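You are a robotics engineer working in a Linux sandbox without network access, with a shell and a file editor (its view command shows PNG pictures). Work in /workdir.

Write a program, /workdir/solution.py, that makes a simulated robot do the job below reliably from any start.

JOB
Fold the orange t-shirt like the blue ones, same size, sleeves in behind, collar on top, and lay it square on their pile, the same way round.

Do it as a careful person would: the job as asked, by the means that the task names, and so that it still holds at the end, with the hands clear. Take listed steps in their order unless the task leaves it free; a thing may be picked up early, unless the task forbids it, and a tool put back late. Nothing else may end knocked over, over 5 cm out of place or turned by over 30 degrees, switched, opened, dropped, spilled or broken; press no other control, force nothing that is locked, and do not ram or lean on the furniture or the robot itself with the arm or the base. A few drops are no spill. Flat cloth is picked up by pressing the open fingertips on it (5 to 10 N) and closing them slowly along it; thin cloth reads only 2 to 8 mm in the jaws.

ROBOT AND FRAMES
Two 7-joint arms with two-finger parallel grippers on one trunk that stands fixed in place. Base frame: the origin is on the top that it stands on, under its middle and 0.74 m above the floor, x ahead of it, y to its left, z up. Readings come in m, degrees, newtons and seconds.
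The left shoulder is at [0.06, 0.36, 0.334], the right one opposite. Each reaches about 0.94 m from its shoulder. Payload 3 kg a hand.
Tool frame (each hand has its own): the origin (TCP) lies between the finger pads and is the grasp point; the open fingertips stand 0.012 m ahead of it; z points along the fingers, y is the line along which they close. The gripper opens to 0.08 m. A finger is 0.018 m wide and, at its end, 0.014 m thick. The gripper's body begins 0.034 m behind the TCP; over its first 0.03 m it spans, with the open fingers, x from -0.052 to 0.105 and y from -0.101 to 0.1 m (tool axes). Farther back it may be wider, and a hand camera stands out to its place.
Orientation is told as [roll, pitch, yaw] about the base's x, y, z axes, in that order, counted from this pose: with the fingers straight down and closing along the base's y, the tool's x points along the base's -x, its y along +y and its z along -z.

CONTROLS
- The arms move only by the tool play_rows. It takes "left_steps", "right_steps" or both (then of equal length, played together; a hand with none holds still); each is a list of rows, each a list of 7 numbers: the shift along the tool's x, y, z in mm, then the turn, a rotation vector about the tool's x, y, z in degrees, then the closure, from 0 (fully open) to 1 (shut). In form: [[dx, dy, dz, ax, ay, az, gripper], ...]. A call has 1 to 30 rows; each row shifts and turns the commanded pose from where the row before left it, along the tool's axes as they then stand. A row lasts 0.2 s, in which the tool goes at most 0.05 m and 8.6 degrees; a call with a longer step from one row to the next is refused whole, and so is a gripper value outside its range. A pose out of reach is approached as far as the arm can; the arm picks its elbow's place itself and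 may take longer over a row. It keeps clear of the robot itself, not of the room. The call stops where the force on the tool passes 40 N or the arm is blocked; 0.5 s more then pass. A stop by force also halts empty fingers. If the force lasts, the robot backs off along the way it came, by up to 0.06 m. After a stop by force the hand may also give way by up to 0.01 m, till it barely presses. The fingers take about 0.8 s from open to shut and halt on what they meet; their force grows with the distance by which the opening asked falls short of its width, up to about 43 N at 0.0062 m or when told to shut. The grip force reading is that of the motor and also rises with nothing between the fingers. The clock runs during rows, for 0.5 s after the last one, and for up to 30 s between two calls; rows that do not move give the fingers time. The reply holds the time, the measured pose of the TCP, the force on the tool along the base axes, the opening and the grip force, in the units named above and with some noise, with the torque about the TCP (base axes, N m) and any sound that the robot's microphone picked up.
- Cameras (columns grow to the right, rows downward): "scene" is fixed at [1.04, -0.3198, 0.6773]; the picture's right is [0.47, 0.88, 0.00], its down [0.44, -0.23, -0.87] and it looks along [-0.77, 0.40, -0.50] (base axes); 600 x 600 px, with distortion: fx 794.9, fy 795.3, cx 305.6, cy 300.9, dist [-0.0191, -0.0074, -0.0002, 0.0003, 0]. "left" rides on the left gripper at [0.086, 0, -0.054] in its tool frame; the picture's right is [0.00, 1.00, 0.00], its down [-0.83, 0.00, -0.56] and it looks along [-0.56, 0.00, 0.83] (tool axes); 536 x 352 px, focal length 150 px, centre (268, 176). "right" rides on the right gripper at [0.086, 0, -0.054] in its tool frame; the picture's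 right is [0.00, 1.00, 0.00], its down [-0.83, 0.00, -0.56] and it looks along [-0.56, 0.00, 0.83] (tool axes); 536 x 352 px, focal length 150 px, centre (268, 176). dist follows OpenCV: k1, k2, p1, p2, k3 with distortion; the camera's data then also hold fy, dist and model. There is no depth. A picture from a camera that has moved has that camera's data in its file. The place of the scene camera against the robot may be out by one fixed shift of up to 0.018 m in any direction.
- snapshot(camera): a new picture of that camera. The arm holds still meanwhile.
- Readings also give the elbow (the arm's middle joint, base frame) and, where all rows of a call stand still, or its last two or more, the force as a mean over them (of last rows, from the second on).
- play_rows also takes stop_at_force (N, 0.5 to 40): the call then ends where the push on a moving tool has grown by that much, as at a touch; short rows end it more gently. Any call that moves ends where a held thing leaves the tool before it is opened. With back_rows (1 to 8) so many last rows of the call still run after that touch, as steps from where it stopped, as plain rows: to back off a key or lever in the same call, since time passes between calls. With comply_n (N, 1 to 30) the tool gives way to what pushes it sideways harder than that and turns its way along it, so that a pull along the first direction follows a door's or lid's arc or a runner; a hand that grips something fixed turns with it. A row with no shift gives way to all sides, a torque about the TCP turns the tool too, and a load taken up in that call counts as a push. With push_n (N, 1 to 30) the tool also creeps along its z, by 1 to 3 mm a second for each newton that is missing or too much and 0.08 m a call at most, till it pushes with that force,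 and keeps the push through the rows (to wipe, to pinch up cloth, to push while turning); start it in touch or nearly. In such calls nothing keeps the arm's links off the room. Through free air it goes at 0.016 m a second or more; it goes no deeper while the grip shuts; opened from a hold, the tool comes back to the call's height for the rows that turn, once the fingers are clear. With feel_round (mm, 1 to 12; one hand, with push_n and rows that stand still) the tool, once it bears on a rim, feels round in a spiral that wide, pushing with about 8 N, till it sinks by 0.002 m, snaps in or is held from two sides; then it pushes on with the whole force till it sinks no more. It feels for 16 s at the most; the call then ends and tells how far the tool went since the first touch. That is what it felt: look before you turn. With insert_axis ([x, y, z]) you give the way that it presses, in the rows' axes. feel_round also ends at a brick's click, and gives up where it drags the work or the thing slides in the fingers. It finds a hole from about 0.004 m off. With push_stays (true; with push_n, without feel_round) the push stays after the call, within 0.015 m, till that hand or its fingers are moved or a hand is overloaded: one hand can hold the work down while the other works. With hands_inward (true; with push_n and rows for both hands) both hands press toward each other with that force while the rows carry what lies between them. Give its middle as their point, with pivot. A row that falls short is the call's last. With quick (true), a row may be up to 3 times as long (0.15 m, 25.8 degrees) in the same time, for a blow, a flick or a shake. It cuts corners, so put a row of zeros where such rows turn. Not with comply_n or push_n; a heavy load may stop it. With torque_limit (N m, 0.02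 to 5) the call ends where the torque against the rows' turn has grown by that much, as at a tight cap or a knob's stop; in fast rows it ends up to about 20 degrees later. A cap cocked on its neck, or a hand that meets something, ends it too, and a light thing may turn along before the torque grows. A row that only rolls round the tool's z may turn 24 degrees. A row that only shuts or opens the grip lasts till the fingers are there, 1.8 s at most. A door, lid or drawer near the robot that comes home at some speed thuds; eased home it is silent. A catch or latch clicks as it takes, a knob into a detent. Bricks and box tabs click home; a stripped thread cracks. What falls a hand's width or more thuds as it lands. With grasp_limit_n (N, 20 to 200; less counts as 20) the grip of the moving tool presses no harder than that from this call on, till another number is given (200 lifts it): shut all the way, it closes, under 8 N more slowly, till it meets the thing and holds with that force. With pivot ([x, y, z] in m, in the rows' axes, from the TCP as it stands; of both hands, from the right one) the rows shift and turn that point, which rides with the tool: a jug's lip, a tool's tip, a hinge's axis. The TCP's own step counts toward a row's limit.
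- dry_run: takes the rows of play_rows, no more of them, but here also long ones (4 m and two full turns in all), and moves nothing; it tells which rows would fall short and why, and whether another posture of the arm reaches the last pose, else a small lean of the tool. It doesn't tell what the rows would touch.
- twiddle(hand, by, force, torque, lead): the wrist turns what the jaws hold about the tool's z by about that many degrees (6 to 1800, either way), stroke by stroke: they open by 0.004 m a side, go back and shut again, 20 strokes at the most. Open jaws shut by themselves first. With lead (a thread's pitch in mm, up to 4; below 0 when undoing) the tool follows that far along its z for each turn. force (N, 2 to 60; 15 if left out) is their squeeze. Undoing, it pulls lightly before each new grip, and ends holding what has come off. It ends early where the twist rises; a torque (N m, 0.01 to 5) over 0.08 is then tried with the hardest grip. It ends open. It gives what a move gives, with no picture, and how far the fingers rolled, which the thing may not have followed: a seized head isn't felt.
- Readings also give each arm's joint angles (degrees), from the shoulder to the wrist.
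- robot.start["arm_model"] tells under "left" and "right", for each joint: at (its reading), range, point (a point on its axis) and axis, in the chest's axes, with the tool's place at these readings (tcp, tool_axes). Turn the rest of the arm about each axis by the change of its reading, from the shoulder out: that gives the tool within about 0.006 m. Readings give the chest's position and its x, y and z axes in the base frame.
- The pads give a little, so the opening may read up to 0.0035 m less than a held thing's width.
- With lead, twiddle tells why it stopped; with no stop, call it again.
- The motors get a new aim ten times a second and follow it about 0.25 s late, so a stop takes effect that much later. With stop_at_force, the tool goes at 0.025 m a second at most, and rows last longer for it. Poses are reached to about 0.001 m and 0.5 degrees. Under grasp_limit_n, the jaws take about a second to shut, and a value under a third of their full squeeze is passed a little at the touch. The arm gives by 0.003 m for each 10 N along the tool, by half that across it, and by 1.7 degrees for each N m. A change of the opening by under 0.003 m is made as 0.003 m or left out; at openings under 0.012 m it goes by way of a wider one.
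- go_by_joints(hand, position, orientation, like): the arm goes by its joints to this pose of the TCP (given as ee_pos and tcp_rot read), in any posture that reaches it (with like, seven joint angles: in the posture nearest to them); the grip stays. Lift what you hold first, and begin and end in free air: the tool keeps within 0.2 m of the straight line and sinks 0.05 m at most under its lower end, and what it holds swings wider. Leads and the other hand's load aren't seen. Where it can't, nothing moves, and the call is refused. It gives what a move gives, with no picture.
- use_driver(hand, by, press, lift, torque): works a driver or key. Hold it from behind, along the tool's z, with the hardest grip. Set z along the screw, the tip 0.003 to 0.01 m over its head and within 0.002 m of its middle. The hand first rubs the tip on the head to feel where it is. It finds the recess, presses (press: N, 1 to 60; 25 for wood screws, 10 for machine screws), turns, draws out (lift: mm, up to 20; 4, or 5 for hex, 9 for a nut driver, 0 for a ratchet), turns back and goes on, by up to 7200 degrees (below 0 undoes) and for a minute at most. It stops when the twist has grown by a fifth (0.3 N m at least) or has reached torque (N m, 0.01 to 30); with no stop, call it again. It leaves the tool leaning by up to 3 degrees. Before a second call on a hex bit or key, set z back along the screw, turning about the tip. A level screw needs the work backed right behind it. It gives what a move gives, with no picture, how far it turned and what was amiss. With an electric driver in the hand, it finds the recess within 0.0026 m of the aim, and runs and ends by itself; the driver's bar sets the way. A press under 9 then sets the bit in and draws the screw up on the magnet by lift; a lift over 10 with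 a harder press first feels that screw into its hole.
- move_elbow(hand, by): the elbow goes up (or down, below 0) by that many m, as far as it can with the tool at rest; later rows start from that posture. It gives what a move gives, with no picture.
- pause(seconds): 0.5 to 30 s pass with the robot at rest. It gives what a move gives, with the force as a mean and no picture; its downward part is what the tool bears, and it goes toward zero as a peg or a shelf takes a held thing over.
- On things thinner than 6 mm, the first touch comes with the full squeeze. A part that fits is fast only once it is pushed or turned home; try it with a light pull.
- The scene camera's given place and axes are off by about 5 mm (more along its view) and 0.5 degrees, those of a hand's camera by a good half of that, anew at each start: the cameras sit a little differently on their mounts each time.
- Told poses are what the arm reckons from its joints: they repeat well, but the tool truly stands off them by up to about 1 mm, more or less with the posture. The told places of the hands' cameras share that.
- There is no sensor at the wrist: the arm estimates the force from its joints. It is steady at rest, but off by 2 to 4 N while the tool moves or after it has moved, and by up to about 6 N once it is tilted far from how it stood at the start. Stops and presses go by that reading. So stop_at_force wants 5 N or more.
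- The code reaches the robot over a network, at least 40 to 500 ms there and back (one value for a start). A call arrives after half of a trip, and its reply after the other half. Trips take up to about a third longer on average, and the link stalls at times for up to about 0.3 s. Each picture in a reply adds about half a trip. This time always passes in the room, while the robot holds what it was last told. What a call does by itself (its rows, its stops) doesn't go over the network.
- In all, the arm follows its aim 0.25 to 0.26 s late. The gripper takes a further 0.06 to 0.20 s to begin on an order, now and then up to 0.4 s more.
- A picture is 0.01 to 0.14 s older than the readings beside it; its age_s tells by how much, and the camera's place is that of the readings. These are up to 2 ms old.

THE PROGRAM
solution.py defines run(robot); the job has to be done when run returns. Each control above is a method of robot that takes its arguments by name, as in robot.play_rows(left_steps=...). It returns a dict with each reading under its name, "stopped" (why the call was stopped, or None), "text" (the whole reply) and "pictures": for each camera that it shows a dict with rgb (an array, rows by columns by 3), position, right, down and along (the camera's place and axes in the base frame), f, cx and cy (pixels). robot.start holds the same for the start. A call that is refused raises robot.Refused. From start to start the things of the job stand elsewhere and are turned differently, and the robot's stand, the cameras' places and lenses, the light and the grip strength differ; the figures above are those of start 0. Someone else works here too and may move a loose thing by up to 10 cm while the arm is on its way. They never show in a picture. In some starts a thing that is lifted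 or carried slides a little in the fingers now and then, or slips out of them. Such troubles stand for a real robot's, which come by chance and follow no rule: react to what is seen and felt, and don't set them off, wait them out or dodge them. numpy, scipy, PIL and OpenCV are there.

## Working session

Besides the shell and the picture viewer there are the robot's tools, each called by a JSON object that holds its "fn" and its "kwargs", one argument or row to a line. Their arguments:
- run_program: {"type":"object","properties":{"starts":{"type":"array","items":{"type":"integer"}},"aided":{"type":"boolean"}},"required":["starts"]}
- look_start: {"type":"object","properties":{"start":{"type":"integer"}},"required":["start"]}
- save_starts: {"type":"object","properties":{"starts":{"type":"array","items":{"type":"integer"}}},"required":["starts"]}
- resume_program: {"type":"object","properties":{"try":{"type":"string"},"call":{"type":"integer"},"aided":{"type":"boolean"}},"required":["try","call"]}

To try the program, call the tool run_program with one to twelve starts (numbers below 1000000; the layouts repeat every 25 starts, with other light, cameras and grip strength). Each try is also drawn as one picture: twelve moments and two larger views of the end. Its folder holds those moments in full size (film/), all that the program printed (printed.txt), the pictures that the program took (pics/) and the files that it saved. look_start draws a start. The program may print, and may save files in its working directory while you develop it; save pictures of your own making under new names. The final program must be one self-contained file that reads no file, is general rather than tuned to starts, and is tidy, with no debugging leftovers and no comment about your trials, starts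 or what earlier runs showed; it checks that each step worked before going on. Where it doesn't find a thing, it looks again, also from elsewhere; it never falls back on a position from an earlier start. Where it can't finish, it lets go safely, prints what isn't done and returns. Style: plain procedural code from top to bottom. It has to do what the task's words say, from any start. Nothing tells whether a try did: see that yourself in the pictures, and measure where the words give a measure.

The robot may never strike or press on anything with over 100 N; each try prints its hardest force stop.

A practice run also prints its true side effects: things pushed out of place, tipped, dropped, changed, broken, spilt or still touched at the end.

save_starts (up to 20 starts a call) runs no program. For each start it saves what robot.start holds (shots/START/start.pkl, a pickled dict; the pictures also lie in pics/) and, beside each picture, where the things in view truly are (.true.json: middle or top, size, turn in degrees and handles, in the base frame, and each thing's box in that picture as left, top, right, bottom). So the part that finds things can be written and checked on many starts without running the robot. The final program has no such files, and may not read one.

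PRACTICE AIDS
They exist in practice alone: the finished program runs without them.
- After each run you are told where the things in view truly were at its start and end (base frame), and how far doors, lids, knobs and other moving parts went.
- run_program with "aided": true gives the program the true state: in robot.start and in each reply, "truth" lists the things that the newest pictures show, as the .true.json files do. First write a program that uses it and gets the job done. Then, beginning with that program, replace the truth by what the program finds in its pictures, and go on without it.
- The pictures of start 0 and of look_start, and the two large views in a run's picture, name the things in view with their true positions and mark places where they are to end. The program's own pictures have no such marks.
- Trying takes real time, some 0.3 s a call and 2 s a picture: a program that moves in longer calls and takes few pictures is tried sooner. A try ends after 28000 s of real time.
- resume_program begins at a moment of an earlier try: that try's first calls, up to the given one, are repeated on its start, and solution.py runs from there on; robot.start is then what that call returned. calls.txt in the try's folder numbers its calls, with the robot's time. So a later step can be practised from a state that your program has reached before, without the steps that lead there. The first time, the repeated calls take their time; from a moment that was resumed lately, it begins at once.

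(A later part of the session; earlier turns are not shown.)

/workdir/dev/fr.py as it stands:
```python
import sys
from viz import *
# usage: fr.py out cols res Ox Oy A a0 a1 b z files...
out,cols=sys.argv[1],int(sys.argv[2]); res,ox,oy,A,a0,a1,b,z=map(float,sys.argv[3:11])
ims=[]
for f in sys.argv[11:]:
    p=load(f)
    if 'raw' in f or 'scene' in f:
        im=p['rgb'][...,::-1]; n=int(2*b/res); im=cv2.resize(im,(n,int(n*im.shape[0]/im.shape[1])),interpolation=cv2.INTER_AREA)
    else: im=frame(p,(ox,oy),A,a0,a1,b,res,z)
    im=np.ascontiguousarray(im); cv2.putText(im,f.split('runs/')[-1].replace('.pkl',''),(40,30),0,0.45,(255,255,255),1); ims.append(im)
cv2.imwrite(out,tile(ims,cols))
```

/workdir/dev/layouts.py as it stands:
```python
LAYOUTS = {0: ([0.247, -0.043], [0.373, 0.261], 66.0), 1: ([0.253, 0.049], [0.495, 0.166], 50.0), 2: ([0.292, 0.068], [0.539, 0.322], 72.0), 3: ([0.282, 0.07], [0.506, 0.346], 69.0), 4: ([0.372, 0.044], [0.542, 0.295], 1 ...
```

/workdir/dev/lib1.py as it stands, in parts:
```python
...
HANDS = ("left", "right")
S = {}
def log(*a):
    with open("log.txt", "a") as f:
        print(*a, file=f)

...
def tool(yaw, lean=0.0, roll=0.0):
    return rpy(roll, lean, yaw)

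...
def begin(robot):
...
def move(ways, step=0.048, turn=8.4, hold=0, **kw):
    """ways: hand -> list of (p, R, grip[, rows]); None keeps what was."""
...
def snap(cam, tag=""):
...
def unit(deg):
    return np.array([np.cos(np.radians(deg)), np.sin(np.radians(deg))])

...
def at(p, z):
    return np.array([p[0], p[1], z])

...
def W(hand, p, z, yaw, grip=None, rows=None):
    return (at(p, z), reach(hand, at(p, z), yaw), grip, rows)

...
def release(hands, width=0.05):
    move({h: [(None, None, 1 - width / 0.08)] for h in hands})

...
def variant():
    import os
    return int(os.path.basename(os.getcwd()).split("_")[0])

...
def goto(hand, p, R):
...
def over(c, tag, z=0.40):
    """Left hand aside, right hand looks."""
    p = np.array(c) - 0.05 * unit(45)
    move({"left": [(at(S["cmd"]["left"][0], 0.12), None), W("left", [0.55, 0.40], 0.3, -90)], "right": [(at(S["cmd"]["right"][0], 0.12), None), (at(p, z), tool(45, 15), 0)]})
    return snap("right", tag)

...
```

View /workdir/my/a.png

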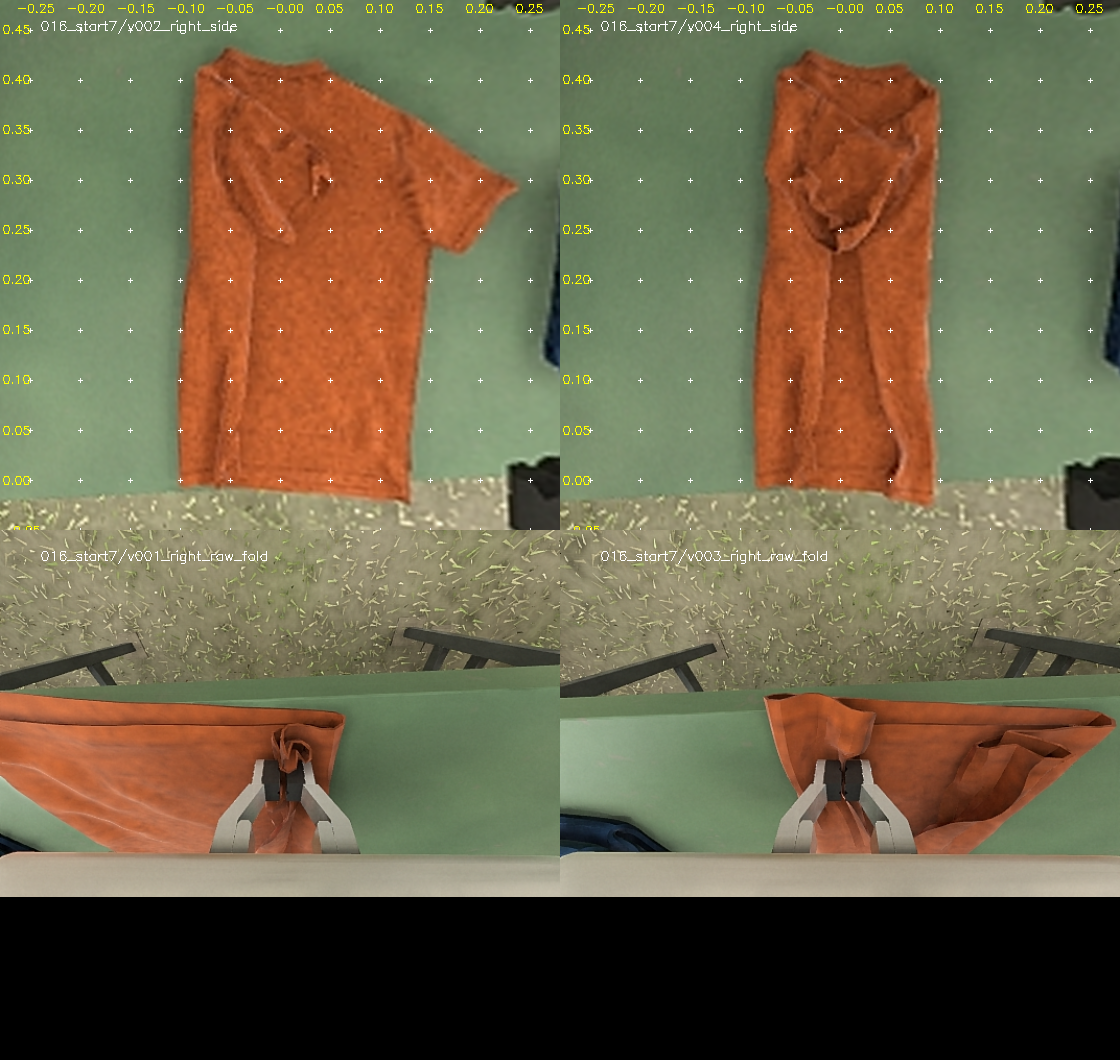

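```bash
cd /workdir/dev; tail -3 ../runs/016_start7/calls.txt; cat >> lib1.py <<'EOF'

def press(spots, width=0.05, z=0.0135, over=0.08, want=4.0):
    """spots: hand -> (xy, R); comes down till each hand bears on the cloth, then shuts."""
    g = 1 - width / 0.08
    move({h: [(at(p, max(over, min(S["cmd"][h][0][2], 0.15))), R, g), (at(p, z + 0.03), R)] for h, (p, R) in spots.items()}, hold=2)
    f0 = {h: S["last"][h + "_wrist_force"][2] for h in spots}
    zs = {h: z + 0.006 for h in spots}
    for k in range(5):
        move({h: [(at(p, zs[h]), R, None, 2 if k == 0 else 1)] for h, (p, R) in spots.items()})
        f = {h: S["last"][h + "_wrist_force"][2] - f0[h] for h in spots}
        todo = [h for h in spots if f[h] < want and zs[h] > 0.0136]
        if not todo:
            break
        for h in todo:
            zs[h] = max(0.0135, zs[h] - 0.002)
    move({h: [(None, None, 1.0)] for h in spots})

def arc(spots, origin, across, k=0.85, zend=0.03, n=12):
    w = unit(across)
    ways = {}
    for h, (p, R) in spots.items():
        r = (np.array(origin) - p) @ w
        ways[h] = [(at(p + w * r * (1 - np.cos(t)), 0.016 + (zend - 0.016) * t / np.pi + k * r * np.sin(t)), R) for t in np.linspace(0, np.pi, n + 1)[1:]]
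    move(ways)
EOF
cat > e12.py <<'EOF'
def run(robot):
    begin(robot)
    O, A = np.array([0.5375, 0.0025]), 132
    P = lambda a, b: O + a * unit(A) + b * unit(A - 90)
    RL, RR = tool(A - 270, 10), tool(A - 90, 10)
    log(RL, RR)
    if variant() % 2:
        spots = {"left": (P(0.010, 0.07), RL), "right": (P(0.014, -0.062), RR)}
        move({h: [(at(p, 0.2) + (0.04 if h == "left" else -0.04) * at(unit(A - 90), 0), R)] for h, (p, R) in spots.items()})
        press(spots, 0.05)
        snap("left", "raw_pinch"); snap("right", "raw_pinch")
        arc(spots, P(0.205, 0), A)
    else:
        spots = {"left": (P(0.375, 0.075), RL), "right": (P(0.385, -0.048), RR)}
        move({h: [(at(p, 0.2) + (0.04 if h == "left" else -0.04) * at(unit(A - 90), 0), R)] for h, (p, R) in spots.items()})
        press(spots, 0.05)
        snap("left", "raw_pinch"); snap("right", "raw_pinch")
        arc(spots, P(0.2, 0), A + 180)
    snap("left", "raw_fold"); snap("right", "raw_fold")
    release(HANDS, 0.04)
    over(P(0.22, 0), "half")
EOF
cat layouts.py lib1.py e12.py > ../solution.py; python3 -c "
from lib1 import *
print(tool(42,10)[:,2], tool(42,10)[:,0])"
```

```text
39 99.9 s play_rows
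40 103.8 s play_rows
41 104.0 s snapshot
[-0.12904574 -0.11619331 -0.98480775] [-0.73185479 -0.65896501  0.17364818]
```

```bash
cd /workdir/dev; sed -i 's/tool(A - 270, 10), tool(A - 90, 10)/tool(A - 270, -8), tool(A - 90, -8)/; /log(RL, RR)/d' e12.py; cat layouts.py lib1.py e12.py > ../solution.py
```

```text
(no output)
```

{"fn": "resume_program", "kwargs": {
  "try": "runs/016_start7",
  "call": 40,
  "aided": true
}}

```text
start 7: the program ran to its end; ended at 127 s after 15 calls; force stops 0; side effects: none; picture: runs/017_start7/film.png
truly, at the start (base frame, m): orange t-shirt middle [0.428, 0.144, 0.026], its own corners (two of the hem, then the upper outer ends) [[0.416, 0.159, 0.001], [0.417, 0.092, 0.001], [0.417, 0.05, 0.005], [0.408, 0.241, 0.001]], the middle of its top edge [0.371, 0.045, 0.001], 24% lying open; folded blue t-shirt middle [0.665, 0.395, 0.031], turned 38.0 degrees; folded blue t-shirt middle [0.669, 0.412, 0.01], turned 35.0 degrees
truly, at the end (base frame, m): orange t-shirt middle [0.334, 0.236, 0.015], its own corners (two of the hem, then the upper outer ends) [[0.267, 0.373, 0.012], [0.22, 0.309, 0.004], [0.372, 0.25, 0.017], [0.334, 0.183, 0.016]], the middle of its top edge [0.277, 0.304, 0.002], 27% lying open; folded blue t-shirt middle [0.665, 0.395, 0.031], turned 38.0 degrees; folded blue t-shirt middle [0.669, 0.412, 0.01], turned 35.0 degrees
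```

{"fn": "resume_program", "kwargs": {
  "try": "runs/016_start7",
  "call": 40,
  "aided": true
}}

```text
start 7: the program ran to its end; ended at 122 s after 15 calls; force stops 0; side effects: none; picture: runs/018_start7/film.png
truly, at the start (base frame, m): orange t-shirt middle [0.428, 0.144, 0.026], its own corners (two of the hem, then the upper outer ends) [[0.416, 0.159, 0.001], [0.417, 0.092, 0.001], [0.417, 0.05, 0.005], [0.408, 0.241, 0.001]], the middle of its top edge [0.371, 0.045, 0.001], 24% lying open; folded blue t-shirt middle [0.665, 0.395, 0.031], turned 38.0 degrees; folded blue t-shirt middle [0.669, 0.412, 0.01], turned 35.0 degrees
truly, at the end (base frame, m): orange t-shirt middle [0.4, 0.169, 0.009], its own corners (two of the hem, then the upper outer ends) [[0.579, 0.021, 0.01], [0.517, -0.011, 0.023], [0.362, 0.266, 0.019], [0.323, 0.201, 0.018]], the middle of its top edge [0.267, 0.318, 0.002], 49% lying open; folded blue t-shirt middle [0.665, 0.395, 0.031], turned 38.0 degrees; folded blue t-shirt middle [0.669, 0.412, 0.01], turned 35.0 degrees
```

```bash
cd /workdir; cut -c1-400 runs/017_start7/log.txt;  cut -c1-400 runs/018_start7/log.txt; cd dev; python3 fr.py ../my/a.png 3 0.001 0.5375 0.0025 132 -0.05 0.48 0.2 0.02 ../runs/017_start7/v00[534]*.pkl ../runs/018_start7/v00[534]*.pkl
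```

```text
move ('l', [0.6143, 0.0843, 0.2008], [-0.1, -7.9, -137.8], [0.1, -1.2, -2.3], 0.0405) ('r', [0.4528, -0.0549, 0.2001], [-0.1, -8.1, 42.1], [-0.5, 1.5, -0.7], 0.0801) elb 0.07 [[-3, 25, 31, 108, -7, 53, -108], [25, 0, 12, 143, 1, 29, -5]] [] t 106.8 real 1.5
move ('l', [0.5854, 0.0569, 0.0434], [0.0, -7.8, -137.8], [2.8, 0.4, -0.7], 0.0504) ('r', [0.4831, -0.0289, 0.0435], [0.0, -7.7, 42.1], [1.2, -0.7, -0.2], 0.0501) elb -0.01 [[4, 40, 25, 111, -15, 36, -101], [30, 28, 6, 133, -11, 11, 4]] [] t 109.7 real 2.1
move ('l', [0.5855, 0.0564, 0.0197], [-0.1, -7.9, -137.8], [-0.1, -0.2, 1.0], 0.0504) ('r', [0.4831, -0.0284, 0.0196], [0.0, -7.7, 42.1], [1.3, -0.1, -0.5], 0.0501) elb -0.03 [[5, 44, 24, 110, -16, 34, -101], [31, 32, 5, 132, -12, 9, 4]] [] t 110.8 real 2.6
move ('l', [0.5849, 0.0565, 0.0178], [-0.1, -7.8, -137.8], [0.1, -0.8, 1.8], 0.0504) ('r', [0.4831, -0.0287, 0.0181], [0.1, -7.7, 42.1], [1.9, -0.6, 0.0], 0.0501) elb -0.03 [[5, 44, 24, 110, -16, 33, -101], [31, 32, 5, 132, -12, 9, 4]] [] t 111.8 real 2.8
move ('l', [0.585, 0.0568, 0.0168], [-0.1, -7.8, -137.8], [0.8, -0.7, 3.0], 0.0504) ('r', [0.4832, -0.0285, 0.0169], [0.2, -7.8, 42.1], [2.0, 0.8, 3.7], 0.0501) elb -0.03 [[5, 44, 23, 110, -16, 34, -101], [31, 32, 5, 132, -12, 8, 4]] [] t 112.7 real 3.0
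move ('l', [0.5862, 0.0562, 0.0164], [-0.1, -7.9, -137.7], [1.3, -1.4, 5.4], 0.0498) ('r', [0.4832, -0.0287, 0.0165], [0.4, -7.8, 42.0], [0.6, 1.9, 5.4], 0.0501) elb -0.03 [[5, 44, 23, 109, -16, 34, -101], [30, 33, 6, 132, -11, 8, 4]] [] t 114.1 real 6.0
move ('l', [0.5862, 0.0559, 0.0169], [0.0, -7.7, -137.8], [-0.4, 0.3, 6.8], 0.0069) ('r', [0.4834, -0.0283, 0.0169], [0.0, -8.1, 42.2], [0.3, 3.3, 5.5], 0.0045) elb -0.03 [[5, 44, 23, 110, -17, 33, -101], [31, 32, 5, 132, -12, 8, 4]] [] t 116.2 real 9.3
TRUTH raw_pinch {'top_z': 0.038, 'own_corners': [[0.581, 0.035, 0.012], [0.515, -0.019, 0.036], [0.372, 0.247, 0.019], [0.337, 0.181, 0.019]], 'lies_open': 0.46, 'neck': [0.277, 0.304, 0.002]}
TRUTH raw_pinch {'top_z': 0.038, 'own_corners': [[0.581, 0.035, 0.012], [0.515, -0.019, 0.036], [0.372, 0.247, 0.019], [0.337, 0.181, 0.019]], 'lies_open': 0.46, 'neck': [0.277, 0.304, 0.002]}
move ('l', [0.3338, 0.333, 0.0913], [0.0, -7.9, -137.8], [-0.8, -1.2, -1.1], 0.0066) ('r', [0.2337, 0.2464, 0.0789], [-0.1, -8.0, 42.2], [-0.2, 0.7, 0.6], 0.0045) elb 0.39 [[-115, 21, 101, 172, -42, 26, -109], [62, 34, 12, 113, -23, 28, 49]] ["left hand out of reach, approached as far as the arm can: row 16 (row 16: the arm would meet the robot's body; short by 0.022 m and 0.0 degrees)", "right ha
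TRUTH raw_fold {'top_z': 0.102, 'own_corners': [[0.327, 0.313, 0.086], [0.254, 0.278, 0.092], [0.372, 0.25, 0.017], [0.334, 0.184, 0.016]], 'lies_open': 0.21, 'neck': [0.277, 0.304, 0.002]}
TRUTH raw_fold {'top_z': 0.102, 'own_corners': [[0.328, 0.313, 0.086], [0.254, 0.278, 0.092], [0.372, 0.25, 0.017], [0.334, 0.184, 0.016]], 'lies_open': 0.21, 'neck': [0.277, 0.304, 0.002]}
move ('l', [0.3338, 0.3329, 0.0911], [-0.1, -7.9, -137.8], [0.7, -1.2, -1.3], 0.0396) ('r', [0.2338, 0.246, 0.0785], [-0.1, -7.9, 42.2], [-0.6, 0.6, 0.4], 0.0396) elb 0.39 [[-115, 21, 101, 172, -42, 26, -109], [62, 34, 12, 113, -23, 28, 49]] [] t 123.2 real 7.7
move ('l', [0.55, 0.4014, 0.2992], [0.1, -0.1, -89.9], [-0.1, -3.1, -0.9], 0.0396) ('r', [0.3552, 0.1307, 0.3995], [-0.1, 15.0, 44.9], [0.0, 1.8, -3.3], 0.0795) elb 0.35 [[-118, 17, 116, 132, -18, 57, -81], [42, 13, 17, 91, 0, 92, 15]] [] t 126.5 real 2.5
TRUTH half {'top_z': 0.043, 'own_corners': [[0.267, 0.373, 0.012], [0.22, 0.309, 0.004], [0.372, 0.25, 0.017], [0.334, 0.183, 0.016]], 'lies_open': 0.27, 'neck': [0.277, 0.304, 0.002]}
move ('l', [0.3718, 0.3572, 0.2], [0.3, -7.8, -138.0], [2.4, 1.1, 0.5], 0.0405) ('r', [0.2149, 0.2287, 0.1994], [-0.5, -7.9, 42.1], [0.1, 1.6, 0.3], 0.0801) elb 0.34 [[-9, -26, 9, 166, 13, 47, -149], [52, 19, 24, 118, -19, 40, 47]] [] t 105.7 real 1.4
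move ('l', [0.3431, 0.3294, 0.0906], [0.0, -7.8, -137.8], [-0.5, 0.1, -1.2], 0.0504) ('r', [0.2448, 0.2559, 0.0795], [-0.3, -8.0, 42.1], [-2.1, 0.6, -1.0], 0.0501) elb 0.40 [[72, -24, -85, 170, -47, 27, -105], [57, 36, 17, 110, -28, 31, 52]] ["left hand out of reach, approached as far as the arm can: row 4 (row 4: the arm would meet the robot's body; short by 0.012 m and 0.0 degrees)"] t 109.0 rea
move ('l', [0.3426, 0.33, 0.0907], [0.0, -7.8, -137.7], [-0.6, -0.2, -1.0], 0.0504) ('r', [0.2437, 0.2554, 0.049], [0.0, -7.9, 42.1], [1.9, 0.8, -2.2], 0.0501) elb 0.40 [[71, -24, -85, 170, -47, 27, -105], [58, 40, 16, 109, -30, 28, 53]] ["left hand out of reach, approached as far as the arm can: row 1 (row 1: the arm would meet the robot's body; short by 0.036 m and 0.0 degrees)"] t 110.0 real 0.
move ('l', [0.3426, 0.33, 0.0907], [0.0, -7.8, -137.7], [-0.9, -0.5, -1.1], 0.0504) ('r', [0.2446, 0.2563, 0.0333], [0.1, -8.0, 42.1], [0.2, 0.2, -2.1], 0.0501) elb 0.40 [[71, -24, -85, 170, -47, 27, -105], [58, 42, 15, 108, -30, 27, 54]] ["left hand out of reach, approached as far as the arm can: row 1 (row 1: the arm would meet the robot's body; short by 0.037 m and 0.0 degrees)"] t 110.9 real 1
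move ('l', [0.3426, 0.33, 0.0907], [0.0, -7.8, -137.7], [-0.8, -0.3, -1.1], 0.0504) ('r', [0.2434, 0.2559, 0.0237], [0.0, -7.9, 42.1], [1.7, -1.5, -1.2], 0.0501) elb 0.40 [[71, -24, -85, 170, -47, 27, -105], [59, 43, 14, 108, -31, 26, 54]] ["left hand out of reach, approached as far as the arm can: row 1 (row 1: the arm would meet the robot's body; short by 0.038 m and 0.0 degrees)"] t 111.8 real 
move ('l', [0.3426, 0.3301, 0.0907], [0.0, -7.8, -137.7], [-0.6, -0.4, -1.2], 0.0504) ('r', [0.2445, 0.256, 0.023], [0.0, -7.9, 42.1], [2.4, -0.6, -1.4], 0.0501) elb 0.40 [[71, -24, -85, 170, -47, 27, -105], [59, 44, 14, 107, -31, 26, 54]] ["left hand out of reach, approached as far as the arm can: row 1 (row 1: the arm would meet the robot's body; short by 0.039 m and 0.0 degrees)"] t 112.7 real 
move ('l', [0.3428, 0.3302, 0.0907], [0.0, -7.8, -137.7], [0.4, 1.1, -1.5], 0.0) ('r', [0.2448, 0.256, 0.0234], [0.1, -8.0, 42.1], [2.7, -0.7, -0.8], 0.0036) elb 0.40 [[71, -24, -85, 170, -47, 27, -105], [59, 43, 14, 108, -31, 26, 54]] [] t 115.2 real 12.7
TRUTH raw_pinch {'top_z': 0.037, 'own_corners': [[0.581, 0.023, 0.012], [0.512, -0.016, 0.025], [0.366, 0.266, 0.019], [0.324, 0.205, 0.019]], 'lies_open': 0.48, 'neck': [0.273, 0.315, 0.008]}
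TRUTH raw_pinch {'top_z': 0.037, 'own_corners': [[0.581, 0.023, 0.012], [0.512, -0.016, 0.025], [0.366, 0.266, 0.019], [0.324, 0.205, 0.019]], 'lies_open': 0.48, 'neck': [0.273, 0.315, 0.008]}
move ('l', [0.3427, 0.3303, 0.0907], [0.0, -7.8, -137.7], [0.5, 1.3, -1.6], 0.0) ('r', [0.2487, 0.2511, 0.0669], [0.1, -7.9, 42.1], [-0.8, 2.6, -3.0], 0.0036) elb 0.40 [[71, -24, -85, 170, -47, 27, -105], [56, 38, 16, 110, -29, 29, 52]] ["left hand out of reach, approached as far as the arm can: row 1 (row 1: the arm would meet the robot's body; short by 0.035 m and 0.0 degrees)"] t 116.7 real 8.5
TRUTH raw_fold {'top_z': 0.069, 'own_corners': [[0.579, 0.021, 0.009], [0.518, -0.01, 0.023], [0.364, 0.266, 0.02], [0.326, 0.203, 0.023]], 'lies_open': 0.47, 'neck': [0.27, 0.307, 0.025]}
TRUTH raw_fold {'top_z': 0.069, 'own_corners': [[0.579, 0.021, 0.009], [0.518, -0.01, 0.023], [0.364, 0.266, 0.02], [0.326, 0.203, 0.023]], 'lies_open': 0.47, 'neck': [0.27, 0.307, 0.025]}
move ('l', [0.3427, 0.3302, 0.0906], [0.0, -7.8, -137.7], [0.2, 1.4, -1.6], 0.0399) ('r', [0.2488, 0.2514, 0.0672], [0.1, -7.9, 42.1], [-0.8, 2.6, -2.6], 0.0396) elb 0.40 [[71, -24, -85, 170, -47, 27, -105], [56, 38, 16, 110, -29, 29, 52]] [] t 118.6 real 7.6
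move ('l', [0.5508, 0.3993, 0.2999], [-0.2, 0.1, -90.1], [0.0, 0.1, -1.9], 0.0399) ('r', [0.3532, 0.1311, 0.4008], [-0.2, 14.9, 44.6], [0.5, 1.3, 0.8], 0.0795) elb 0.36 [[66, -19, -67, 131, -21, 59, -79], [35, 13, 26, 91, -2, 92, 17]] [] t 121.2 real 2.4
TRUTH half {'top_z': 0.037, 'own_corners': [[0.579, 0.021, 0.01], [0.517, -0.011, 0.023], [0.362, 0.266, 0.019], [0.323, 0.201, 0.018]], 'lies_open': 0.49, 'neck': [0.267, 0.318, 0.002]}
```

View /workdir/my/a.png

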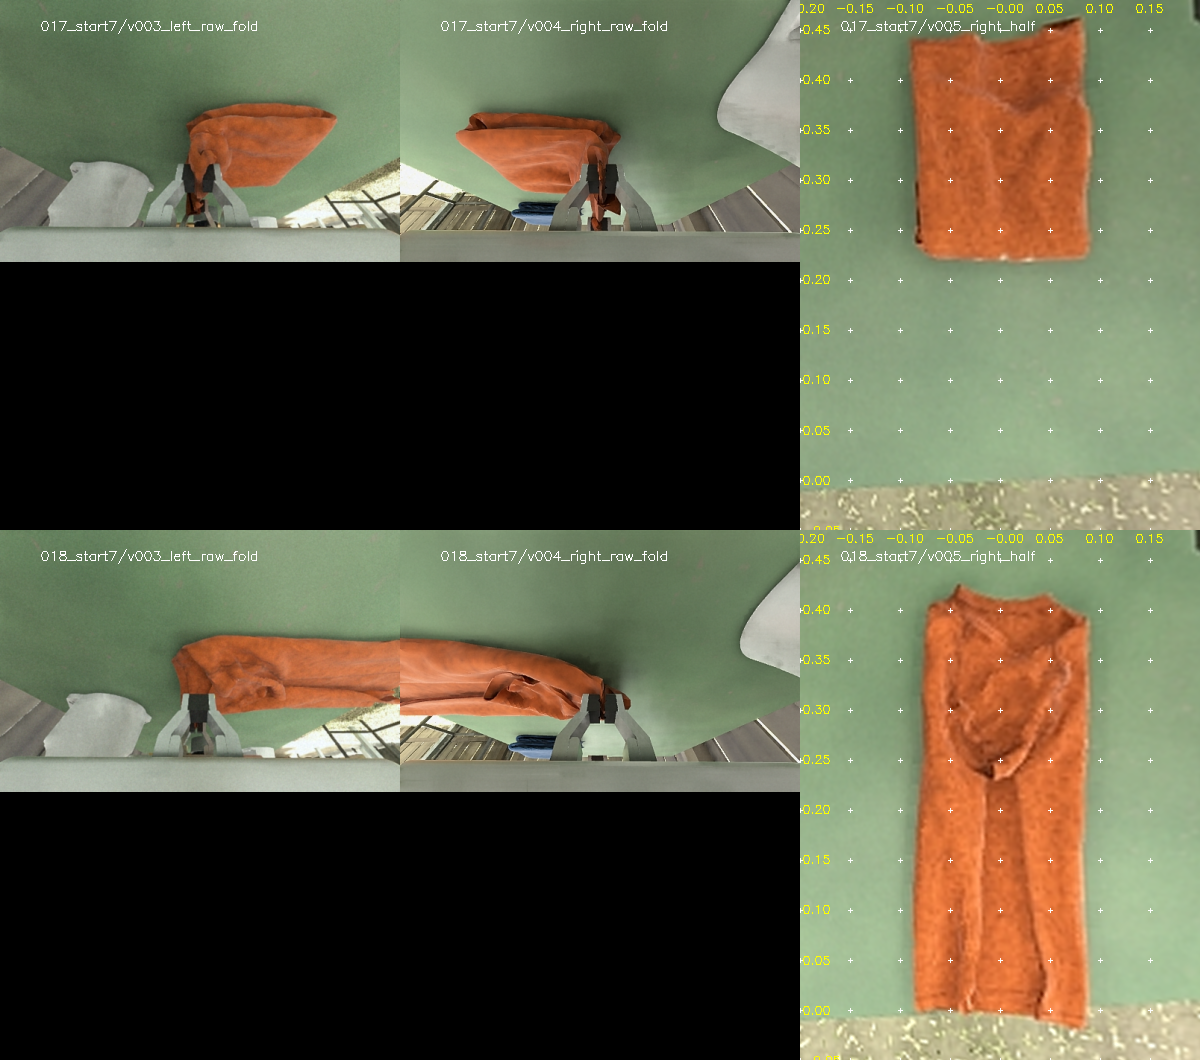

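```bash
cd /workdir/dev; tail -2 ../runs/017_start7/calls.txt; cat > e13.py <<'EOF'
def run(robot):
    begin(robot)
    O, A = np.array([0.5375, 0.0025]), 132
    P = lambda a, b: O + a * unit(A) + b * unit(A - 90)
    move({"right": [W("right", [0.42, -0.2], 0.35, 45)]})
    goto("left", at([0.5, 0.25], 0.25), tool(-138))
    press({"left": (P(0.235, 0), tool(-138))}, 0.06)
    snap("left", "raw_pinch")
    move({"left": [(at(P(0.235, 0), 0.08), None), (at(P(0.235, 0), 0.17), None), (at(P(0.2, 0.02), 0.30), None)]}, step=0.035, hold=2)
    snap("scene", "hang")
    C, w = np.array([0.665, 0.395]), unit(-52)
    E = C + w * 0.095
    move({"left": [(at([0.48, 0.3], 0.31), tool(-50)), (at(E - 0.25 * w, 0.30), tool(38))]}, hold=4)
    snap("scene", "hang")
    move({"left": [(at(E - 0.23 * w, 0.26), None), (at(E - 0.18 * w, 0.22), None), (at(E - 0.03 * w, 0.085), None), (at(E, 0.066), None)]}, step=0.03)
    snap("left", "raw_laid")
    release(["left"], 0.04)
    move({"left": [(at(E, 0.15), None), (at(C + 0.03 * unit(0), 0.36), tool(0, 15))]})
    snap("left", "done")
EOF
cat layouts.py lib1.py e13.py > ../solution.py
```

```text
54 126.5 s play_rows
55 126.7 s snapshot
```

{"fn": "resume_program", "kwargs": {
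  "try": "runs/017_start7",
  "call": 54,
  "aided": true
}}

```text
start 7: the program ran to its end; ended at 163 s after 15 calls; force stops 0; side effects: none; picture: runs/019_start7/film.png
truly, at the start (base frame, m): orange t-shirt middle [0.428, 0.144, 0.026], its own corners (two of the hem, then the upper outer ends) [[0.416, 0.159, 0.001], [0.417, 0.092, 0.001], [0.417, 0.05, 0.005], [0.408, 0.241, 0.001]], the middle of its top edge [0.371, 0.045, 0.001], 24% lying open; folded blue t-shirt middle [0.665, 0.395, 0.031], turned 38.0 degrees; folded blue t-shirt middle [0.669, 0.412, 0.01], turned 35.0 degrees
truly, at the end (base frame, m): orange t-shirt middle [0.685, 0.365, 0.06], its own corners (two of the hem, then the upper outer ends) [[0.603, 0.454, 0.063], [0.631, 0.471, 0.045], [0.654, 0.349, 0.072], [0.745, 0.356, 0.052]], the middle of its top edge [0.618, 0.455, 0.066], 21% lying open; folded blue t-shirt middle [0.665, 0.395, 0.031], turned 38.0 degrees; folded blue t-shirt middle [0.669, 0.412, 0.01], turned 35.0 degrees
```

```bash
cd /workdir; cut -c1-300 runs/019_start7/log.txt; cd dev; python3 fr.py ../my/a.png 3 0.001 0.665 0.395 128 -0.2 0.2 0.2 0.05 ../runs/019_start7/v00*.pkl
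```

```text
move ('r', [0.4196, -0.2008, 0.3503], [0.3, 0.0, 45.2], [0.7, 2.2, -0.6], 0.0795) elb 0.35 [[28, -28, -4, 144, -2, 64, -20]] [] t 128.8 real 1.3
goto left [0.4996, 0.2505, 0.2501] [21.0, -9.8, -7.0, 142.9, -1.6, 46.7, -122.9] [] t 133.7
move ('l', [0.3801, 0.1768, 0.0439], [0.1, 0.0, -137.8], [0.3, 0.4, -0.2], 0.0594) elb 0.09 [[28, 13, 1, 160, -3, 7, -106]] [] t 137.0 real 7.7
move ('l', [0.3807, 0.1764, 0.021], [-0.2, 0.0, -137.8], [-0.4, -1.5, 4.1], 0.0597) elb 0.06 [[28, 19, 0, 158, -4, 3, -105]] [] t 138.1 real 5.9
move ('l', [0.3806, 0.1761, 0.0211], [0.0, -0.1, -137.9], [0.9, 1.6, 3.3], 0.0081) elb 0.06 [[28, 19, 1, 158, -4, 3, -105]] [] t 140.4 real 13.8
TRUTH raw_pinch {'top_z': 0.043, 'own_corners': [[0.281, 0.357, 0.009], [0.234, 0.292, 0.004], [0.384, 0.236, 0.014], [0.347, 0.169, 0.013]], 'lies_open': 0.25, 'neck': [0.29, 0.287, 0.002]}
move ('l', [0.4189, 0.1641, 0.3004], [0.0, -0.2, -137.9], [-1.3, -0.5, -3.2], 0.0078) elb 0.36 [[28, -22, 0, 147, 0, 55, -110]] [] t 143.7 real 19.5
TRUTH hang {'top_z': 0.316, 'own_corners': [[0.415, 0.203, 0.081], [0.388, 0.149, 0.098], [0.458, 0.179, 0.221], [0.387, 0.146, 0.268]], 'lies_open': 0.1, 'neck': [0.425, 0.165, 0.111]}
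move ('l', [0.57, 0.5169, 0.2998], [0.0, -0.2, 37.8], [-0.8, 0.0, -2.0], 0.0072) elb 0.25 [[-11, 0, -6, 124, 0, 56, 21]] [] t 149.8 real 34.0
TRUTH hang {'top_z': 0.314, 'own_corners': [[0.583, 0.497, 0.076], [0.597, 0.516, 0.094], [0.53, 0.503, 0.219], [0.603, 0.534, 0.265]], 'lies_open': 0.09, 'neck': [0.561, 0.525, 0.108]}
move ('l', [0.7241, 0.32, 0.0667], [0.2, -0.2, 38.0], [-2.6, 3.4, 3.2], 0.0075) elb 0.01 [[3, 41, 0, 100, -1, 39, 42]] [] t 153.7 real 24.4
TRUTH raw_laid {'top_z': 0.095, 'own_corners': [[0.607, 0.456, 0.066], [0.631, 0.47, 0.045], [0.657, 0.349, 0.072], [0.744, 0.356, 0.049]], 'lies_open': 0.2, 'neck': [0.621, 0.456, 0.068]}
move ('l', [0.7244, 0.3201, 0.0679], [0.1, -0.2, 37.9], [-0.4, -1.1, 0.3], 0.0402) elb 0.02 [[3, 41, 0, 100, -1, 40, 42]] [] t 160.6 real 37.6
move ('l', [0.6951, 0.3945, 0.3606], [0.0, 15.0, 0.1], [2.0, -0.2, -2.7], 0.0405) elb 0.11 [[-6, 26, 4, 76, -2, 93, -2]] [] t 162.9 real 8.9
TRUTH done {'top_z': 0.095, 'own_corners': [[0.603, 0.454, 0.063], [0.631, 0.471, 0.045], [0.654, 0.349, 0.072], [0.745, 0.356, 0.052]], 'lies_open': 0.21, 'neck': [0.618, 0.455, 0.066]}
```

View /workdir/my/a.png

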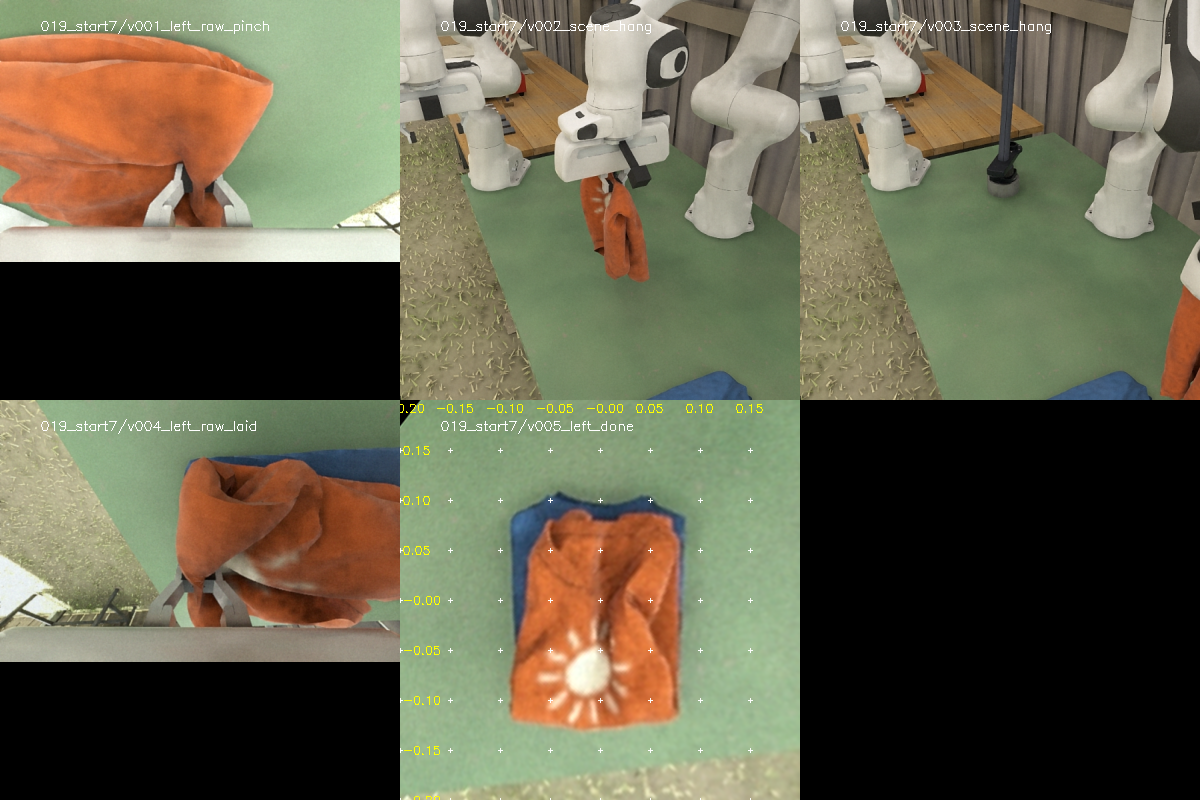

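```bash
cd /workdir/dev; cat > e14.py <<'EOF'
def run(robot):
    begin(robot)
    O, A = np.array([0.5375, 0.0025]), 132
    P = lambda a, b: O + a * unit(A) + b * unit(A - 90)
    RL, RR = tool(A - 270, -8), tool(A - 90, -8)
    move({"right": [W("right", [0.32, -0.05], 0.25, 45)]})
    goto("left", at([0.5, 0.28], 0.2), RL)
    b = 0.072
    press({"left": (P(0.237, b), RL), "right": (P(0.237, -b), RR)}, 0.06)
    def both(path, **kw):
        move({"left": [(at(P(a, b + 0.002), z), None) for a, z in path], "right": [(at(P(a, -b - 0.002), z), None) for a, z in path]}, **kw)
    both([(0.237, 0.08), (0.237, 0.17), (0.2, 0.27), (0.03, 0.27)], step=0.035, hold=2)
    snap("scene", "hang")
    both([(0.045, 0.225), (0.09, 0.18), (0.24, 0.045), (0.27, 0.024)], step=0.03)
    snap("left", "raw_laid")
    release(HANDS, 0.04)
    over(P(0.16, 0), "flip")
EOF
cat layouts.py lib1.py e14.py > ../solution.py
```

```text
(no output)
```

{"fn": "resume_program", "kwargs": {
  "try": "runs/017_start7",
  "call": 54,
  "aided": true
}}

```text
start 7: the program ran to its end; ended at 155 s after 13 calls; force stops 0; side effects: none; picture: runs/020_start7/film.png
truly, at the start (base frame, m): orange t-shirt middle [0.428, 0.144, 0.026], its own corners (two of the hem, then the upper outer ends) [[0.416, 0.159, 0.001], [0.417, 0.092, 0.001], [0.417, 0.05, 0.005], [0.408, 0.241, 0.001]], the middle of its top edge [0.371, 0.045, 0.001], 24% lying open; folded blue t-shirt middle [0.665, 0.395, 0.031], turned 38.0 degrees; folded blue t-shirt middle [0.669, 0.412, 0.01], turned 35.0 degrees
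truly, at the end (base frame, m): orange t-shirt middle [0.398, 0.165, 0.015], its own corners (two of the hem, then the upper outer ends) [[0.529, 0.105, 0.008], [0.438, 0.039, 0.017], [0.432, 0.186, 0.016], [0.348, 0.174, 0.009]], the middle of its top edge [0.461, 0.084, 0.016], 25% lying open; folded blue t-shirt middle [0.665, 0.395, 0.031], turned 38.0 degrees; folded blue t-shirt middle [0.669, 0.412, 0.01], turned 35.0 degrees
```

```bash
cd /workdir; cut -c1-330 runs/020_start7/log.txt | tail -8; cd dev; python3 fr.py ../my/a.png 3 0.001 0.5375 0.0025 132 -0.05 0.35 0.2 0.02 ../runs/020_start7/v00*.pkl
```

```text
move ('l', [0.4329, 0.2277, 0.021], [-0.3, -7.9, -138.0], [-1.7, -1.9, 7.9], 0.0078) ('r', [0.3247, 0.1306, 0.0187], [0.2, -8.2, 41.9], [2.9, 2.8, 1.6], 0.0069) elb 0.21 [[135, -36, -131, 147, -58, 26, -82], [53, 34, 6, 127, -26, 12, 40]] [] t 142.1 real 18.7
move ('l', [0.5721, 0.0745, 0.2689], [-0.1, -7.7, -138.0], [-1.0, -0.6, 0.0], 0.0075) ('r', [0.4625, -0.0248, 0.27], [0.2, -8.1, 42.0], [1.4, 1.6, -2.5], 0.0069) elb 0.15 [[143, -31, -108, 112, -25, 62, -93], [31, -3, 8, 134, 2, 41, -3]] [] t 146.0 real 25.8
TRUTH hang {'top_z': 0.286, 'own_corners': [[0.556, 0.071, 0.048], [0.479, 0.003, 0.067], [0.545, 0.054, 0.192], [0.487, 0.012, 0.236]], 'lies_open': 0.08, 'neck': [0.522, 0.02, 0.095]}
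move ('l', [0.4124, 0.2522, 0.0258], [0.4, -7.7, -138.1], [3.5, -1.0, 8.6], 0.0081) ('r', [0.3009, 0.1543, 0.0259], [0.0, -8.2, 41.9], [3.8, 2.4, 2.8], 0.0069) elb 0.22 [[135, -30, -135, 152, -54, 19, -88], [60, 34, 4, 126, -20, 14, 40]] [] t 149.9 real 20.7
TRUTH raw_laid {'top_z': 0.045, 'own_corners': [[0.526, 0.111, 0.009], [0.437, 0.046, 0.02], [0.427, 0.193, 0.015], [0.343, 0.178, 0.007]], 'lies_open': 0.24, 'neck': [0.458, 0.094, 0.022]}
move ('l', [0.4126, 0.2515, 0.0269], [0.5, -7.7, -138.0], [1.3, 0.8, -0.9], 0.0399) ('r', [0.3013, 0.1532, 0.0245], [0.2, -7.8, 41.9], [0.1, 2.2, -1.0], 0.0399) elb 0.22 [[135, -30, -134, 153, -54, 19, -88], [59, 34, 4, 125, -20, 14, 40]] [] t 152.4 real 12.0
move ('l', [0.5493, 0.3997, 0.3004], [0.1, 0.1, -89.5], [-0.1, -0.2, -3.0], 0.0399) ('r', [0.3954, 0.0856, 0.4004], [0.4, 14.9, 45.3], [1.1, 2.8, -2.1], 0.0798) elb 0.38 [[68, -22, -69, 131, -24, 59, -76], [41, 10, 12, 94, 0, 91, 8]] [] t 154.9 real 7.5
TRUTH flip {'top_z': 0.041, 'own_corners': [[0.529, 0.105, 0.008], [0.438, 0.039, 0.017], [0.432, 0.186, 0.016], [0.348, 0.174, 0.009]], 'lies_open': 0.25, 'neck': [0.461, 0.084, 0.016]}
```

View /workdir/my/a.png

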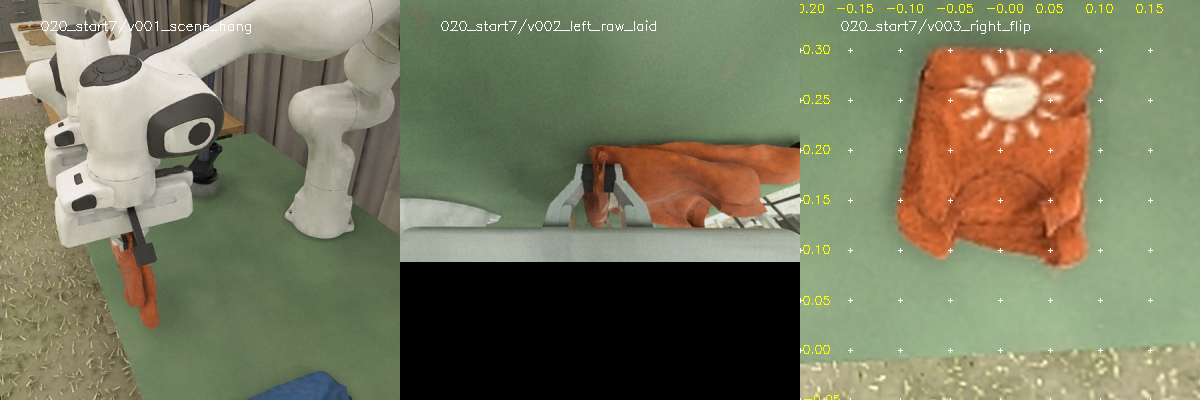

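```bash
cd /workdir/dev; sed -i 's/def press(spots, width=0.05, z=0.0135, over=0.08, want=4.0):/def press(spots, width=0.05, z=0.0135, over=0.08, want=4.0, shut=True):/; s/^    move({h: \[(None, None, 1.0)\] for h in spots})$/    if locals().get("shut", True): move({h: [(None, None, 1.0)] for h in spots})/' lib1.py; cat > e15.py <<'EOF'
def run(robot):
    begin(robot)
    O, A = np.array([0.5375, 0.0025]), 132
    P = lambda a, b: O + a * unit(A) + b * unit(A - 90)
    move({"left": [W("left", [0.55, 0.55], 0.35, -90)]})
    c = P(0.325, 0)
    press({"right": (c, tool(222))}, 0.08, z=0.019, want=2.0, shut=False)
    z = S["cmd"]["right"][0][2]
    move({"right": [(at(P(0.325 - 0.15 * t, 0), z), tool(222 - 90 * t)) for t in (0.5, 1)]}, step=0.02)
    snap("right", "raw_mid")
    move({"right": [(None, tool(222 - 90 * t)) for t in (1.5, 2)]}, step=0.02)
    over(P(0.175, 0), "turn")
EOF
cat layouts.py lib1.py e15.py > ../solution.py
```

```text
(no output)
```

{"fn": "resume_program", "kwargs": {
  "try": "runs/017_start7",
  "call": 54,
  "aided": true
}}

```text
start 7: the program ran to its end; ended at 147 s after 9 calls; force stops 0; side effects: none; picture: runs/021_start7/film.png
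truly, at the start (base frame, m): orange t-shirt middle [0.428, 0.144, 0.026], its own corners (two of the hem, then the upper outer ends) [[0.416, 0.159, 0.001], [0.417, 0.092, 0.001], [0.417, 0.05, 0.005], [0.408, 0.241, 0.001]], the middle of its top edge [0.371, 0.045, 0.001], 24% lying open; folded blue t-shirt middle [0.665, 0.395, 0.031], turned 38.0 degrees; folded blue t-shirt middle [0.669, 0.412, 0.01], turned 35.0 degrees
truly, at the end (base frame, m): orange t-shirt middle [0.415, 0.146, 0.014], its own corners (two of the hem, then the upper outer ends) [[0.532, 0.045, 0.009], [0.552, 0.142, 0.002], [0.389, 0.117, 0.015], [0.394, 0.196, 0.015]], the middle of its top edge [0.497, 0.112, 0.002], 27% lying open; folded blue t-shirt middle [0.665, 0.395, 0.031], turned 38.0 degrees; folded blue t-shirt middle [0.669, 0.412, 0.01], turned 35.0 degrees
```

```bash
cd /workdir; cut -c1-260 runs/021_start7/log.txt | tail -9; cd dev; python3 fr.py ../my/a.png 3 0.001 0.5375 0.0025 132 -0.02 0.38 0.2 0.02 ../runs/021_start7/v00*.pkl
```

```text
move ('l', [0.5499, 0.5483, 0.3504], [0.0, 0.2, -90.0], [1.0, -2.2, -0.5], 0.0396) elb 0.39 [[-122, 19, 106, 121, -20, 66, -96]] [] t 128.8 real 1.1
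move ('r', [0.3194, 0.2438, 0.0495], [0.0, -0.2, -138.0], [1.5, 0.8, -0.7], 0.0795) elb 0.39 [[38, 48, 32, 99, -35, 43, -134]] [] t 134.9 real 4.3
move ('r', [0.3192, 0.2436, 0.0256], [0.0, -0.2, -138.0], [1.2, 0.8, 0.2], 0.0795) elb 0.39 [[39, 51, 30, 98, -36, 41, -134]] [] t 136.0 real 4.3
move ('r', [0.3194, 0.2436, 0.0239], [0.1, -0.1, -138.0], [1.6, 1.4, 1.3], 0.0795) elb 0.39 [[39, 51, 30, 98, -36, 41, -134]] [] t 136.9 real 3.9
move ('r', [0.4197, 0.1325, 0.0238], [0.2, -0.4, 132.0], [2.1, 3.3, -0.4], 0.0795) elb 0.39 [[40, 40, 14, 111, -17, 30, -67]] [] t 140.0 real 14.9
TRUTH raw_mid {'top_z': 0.041, 'own_corners': [[0.515, 0.238, 0.01], [0.425, 0.266, 0.003], [0.434, 0.101, 0.014], [0.356, 0.112, 0.013]], 'lies_open': 0.27, 'neck': [0.449, 0.208, 0.002]}
move ('r', [0.42, 0.1322, 0.0242], [0.2, 0.0, 42.0], [0.3, 0.2, -0.3], 0.0795) elb 0.39 [[57, 39, -3, 112, 4, 29, 9]] [] t 143.5 real 16.8
move ('l', [0.5498, 0.3991, 0.3003], [0.0, 0.3, -90.0], [0.5, 0.0, -2.2], 0.0396) ('r', [0.3849, 0.0968, 0.4015], [0.1, 14.7, 45.0], [0.9, 0.1, -1.8], 0.0795) elb 0.36 [[-114, 20, 113, 131, -22, 59, -78], [55, 10, -1, 94, 2, 91, 8]] [] t 146.3 real 7.1
TRUTH turn {'top_z': 0.042, 'own_corners': [[0.532, 0.045, 0.009], [0.552, 0.142, 0.002], [0.389, 0.117, 0.015], [0.394, 0.196, 0.015]], 'lies_open': 0.27, 'neck': [0.497, 0.112, 0.002]}
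```

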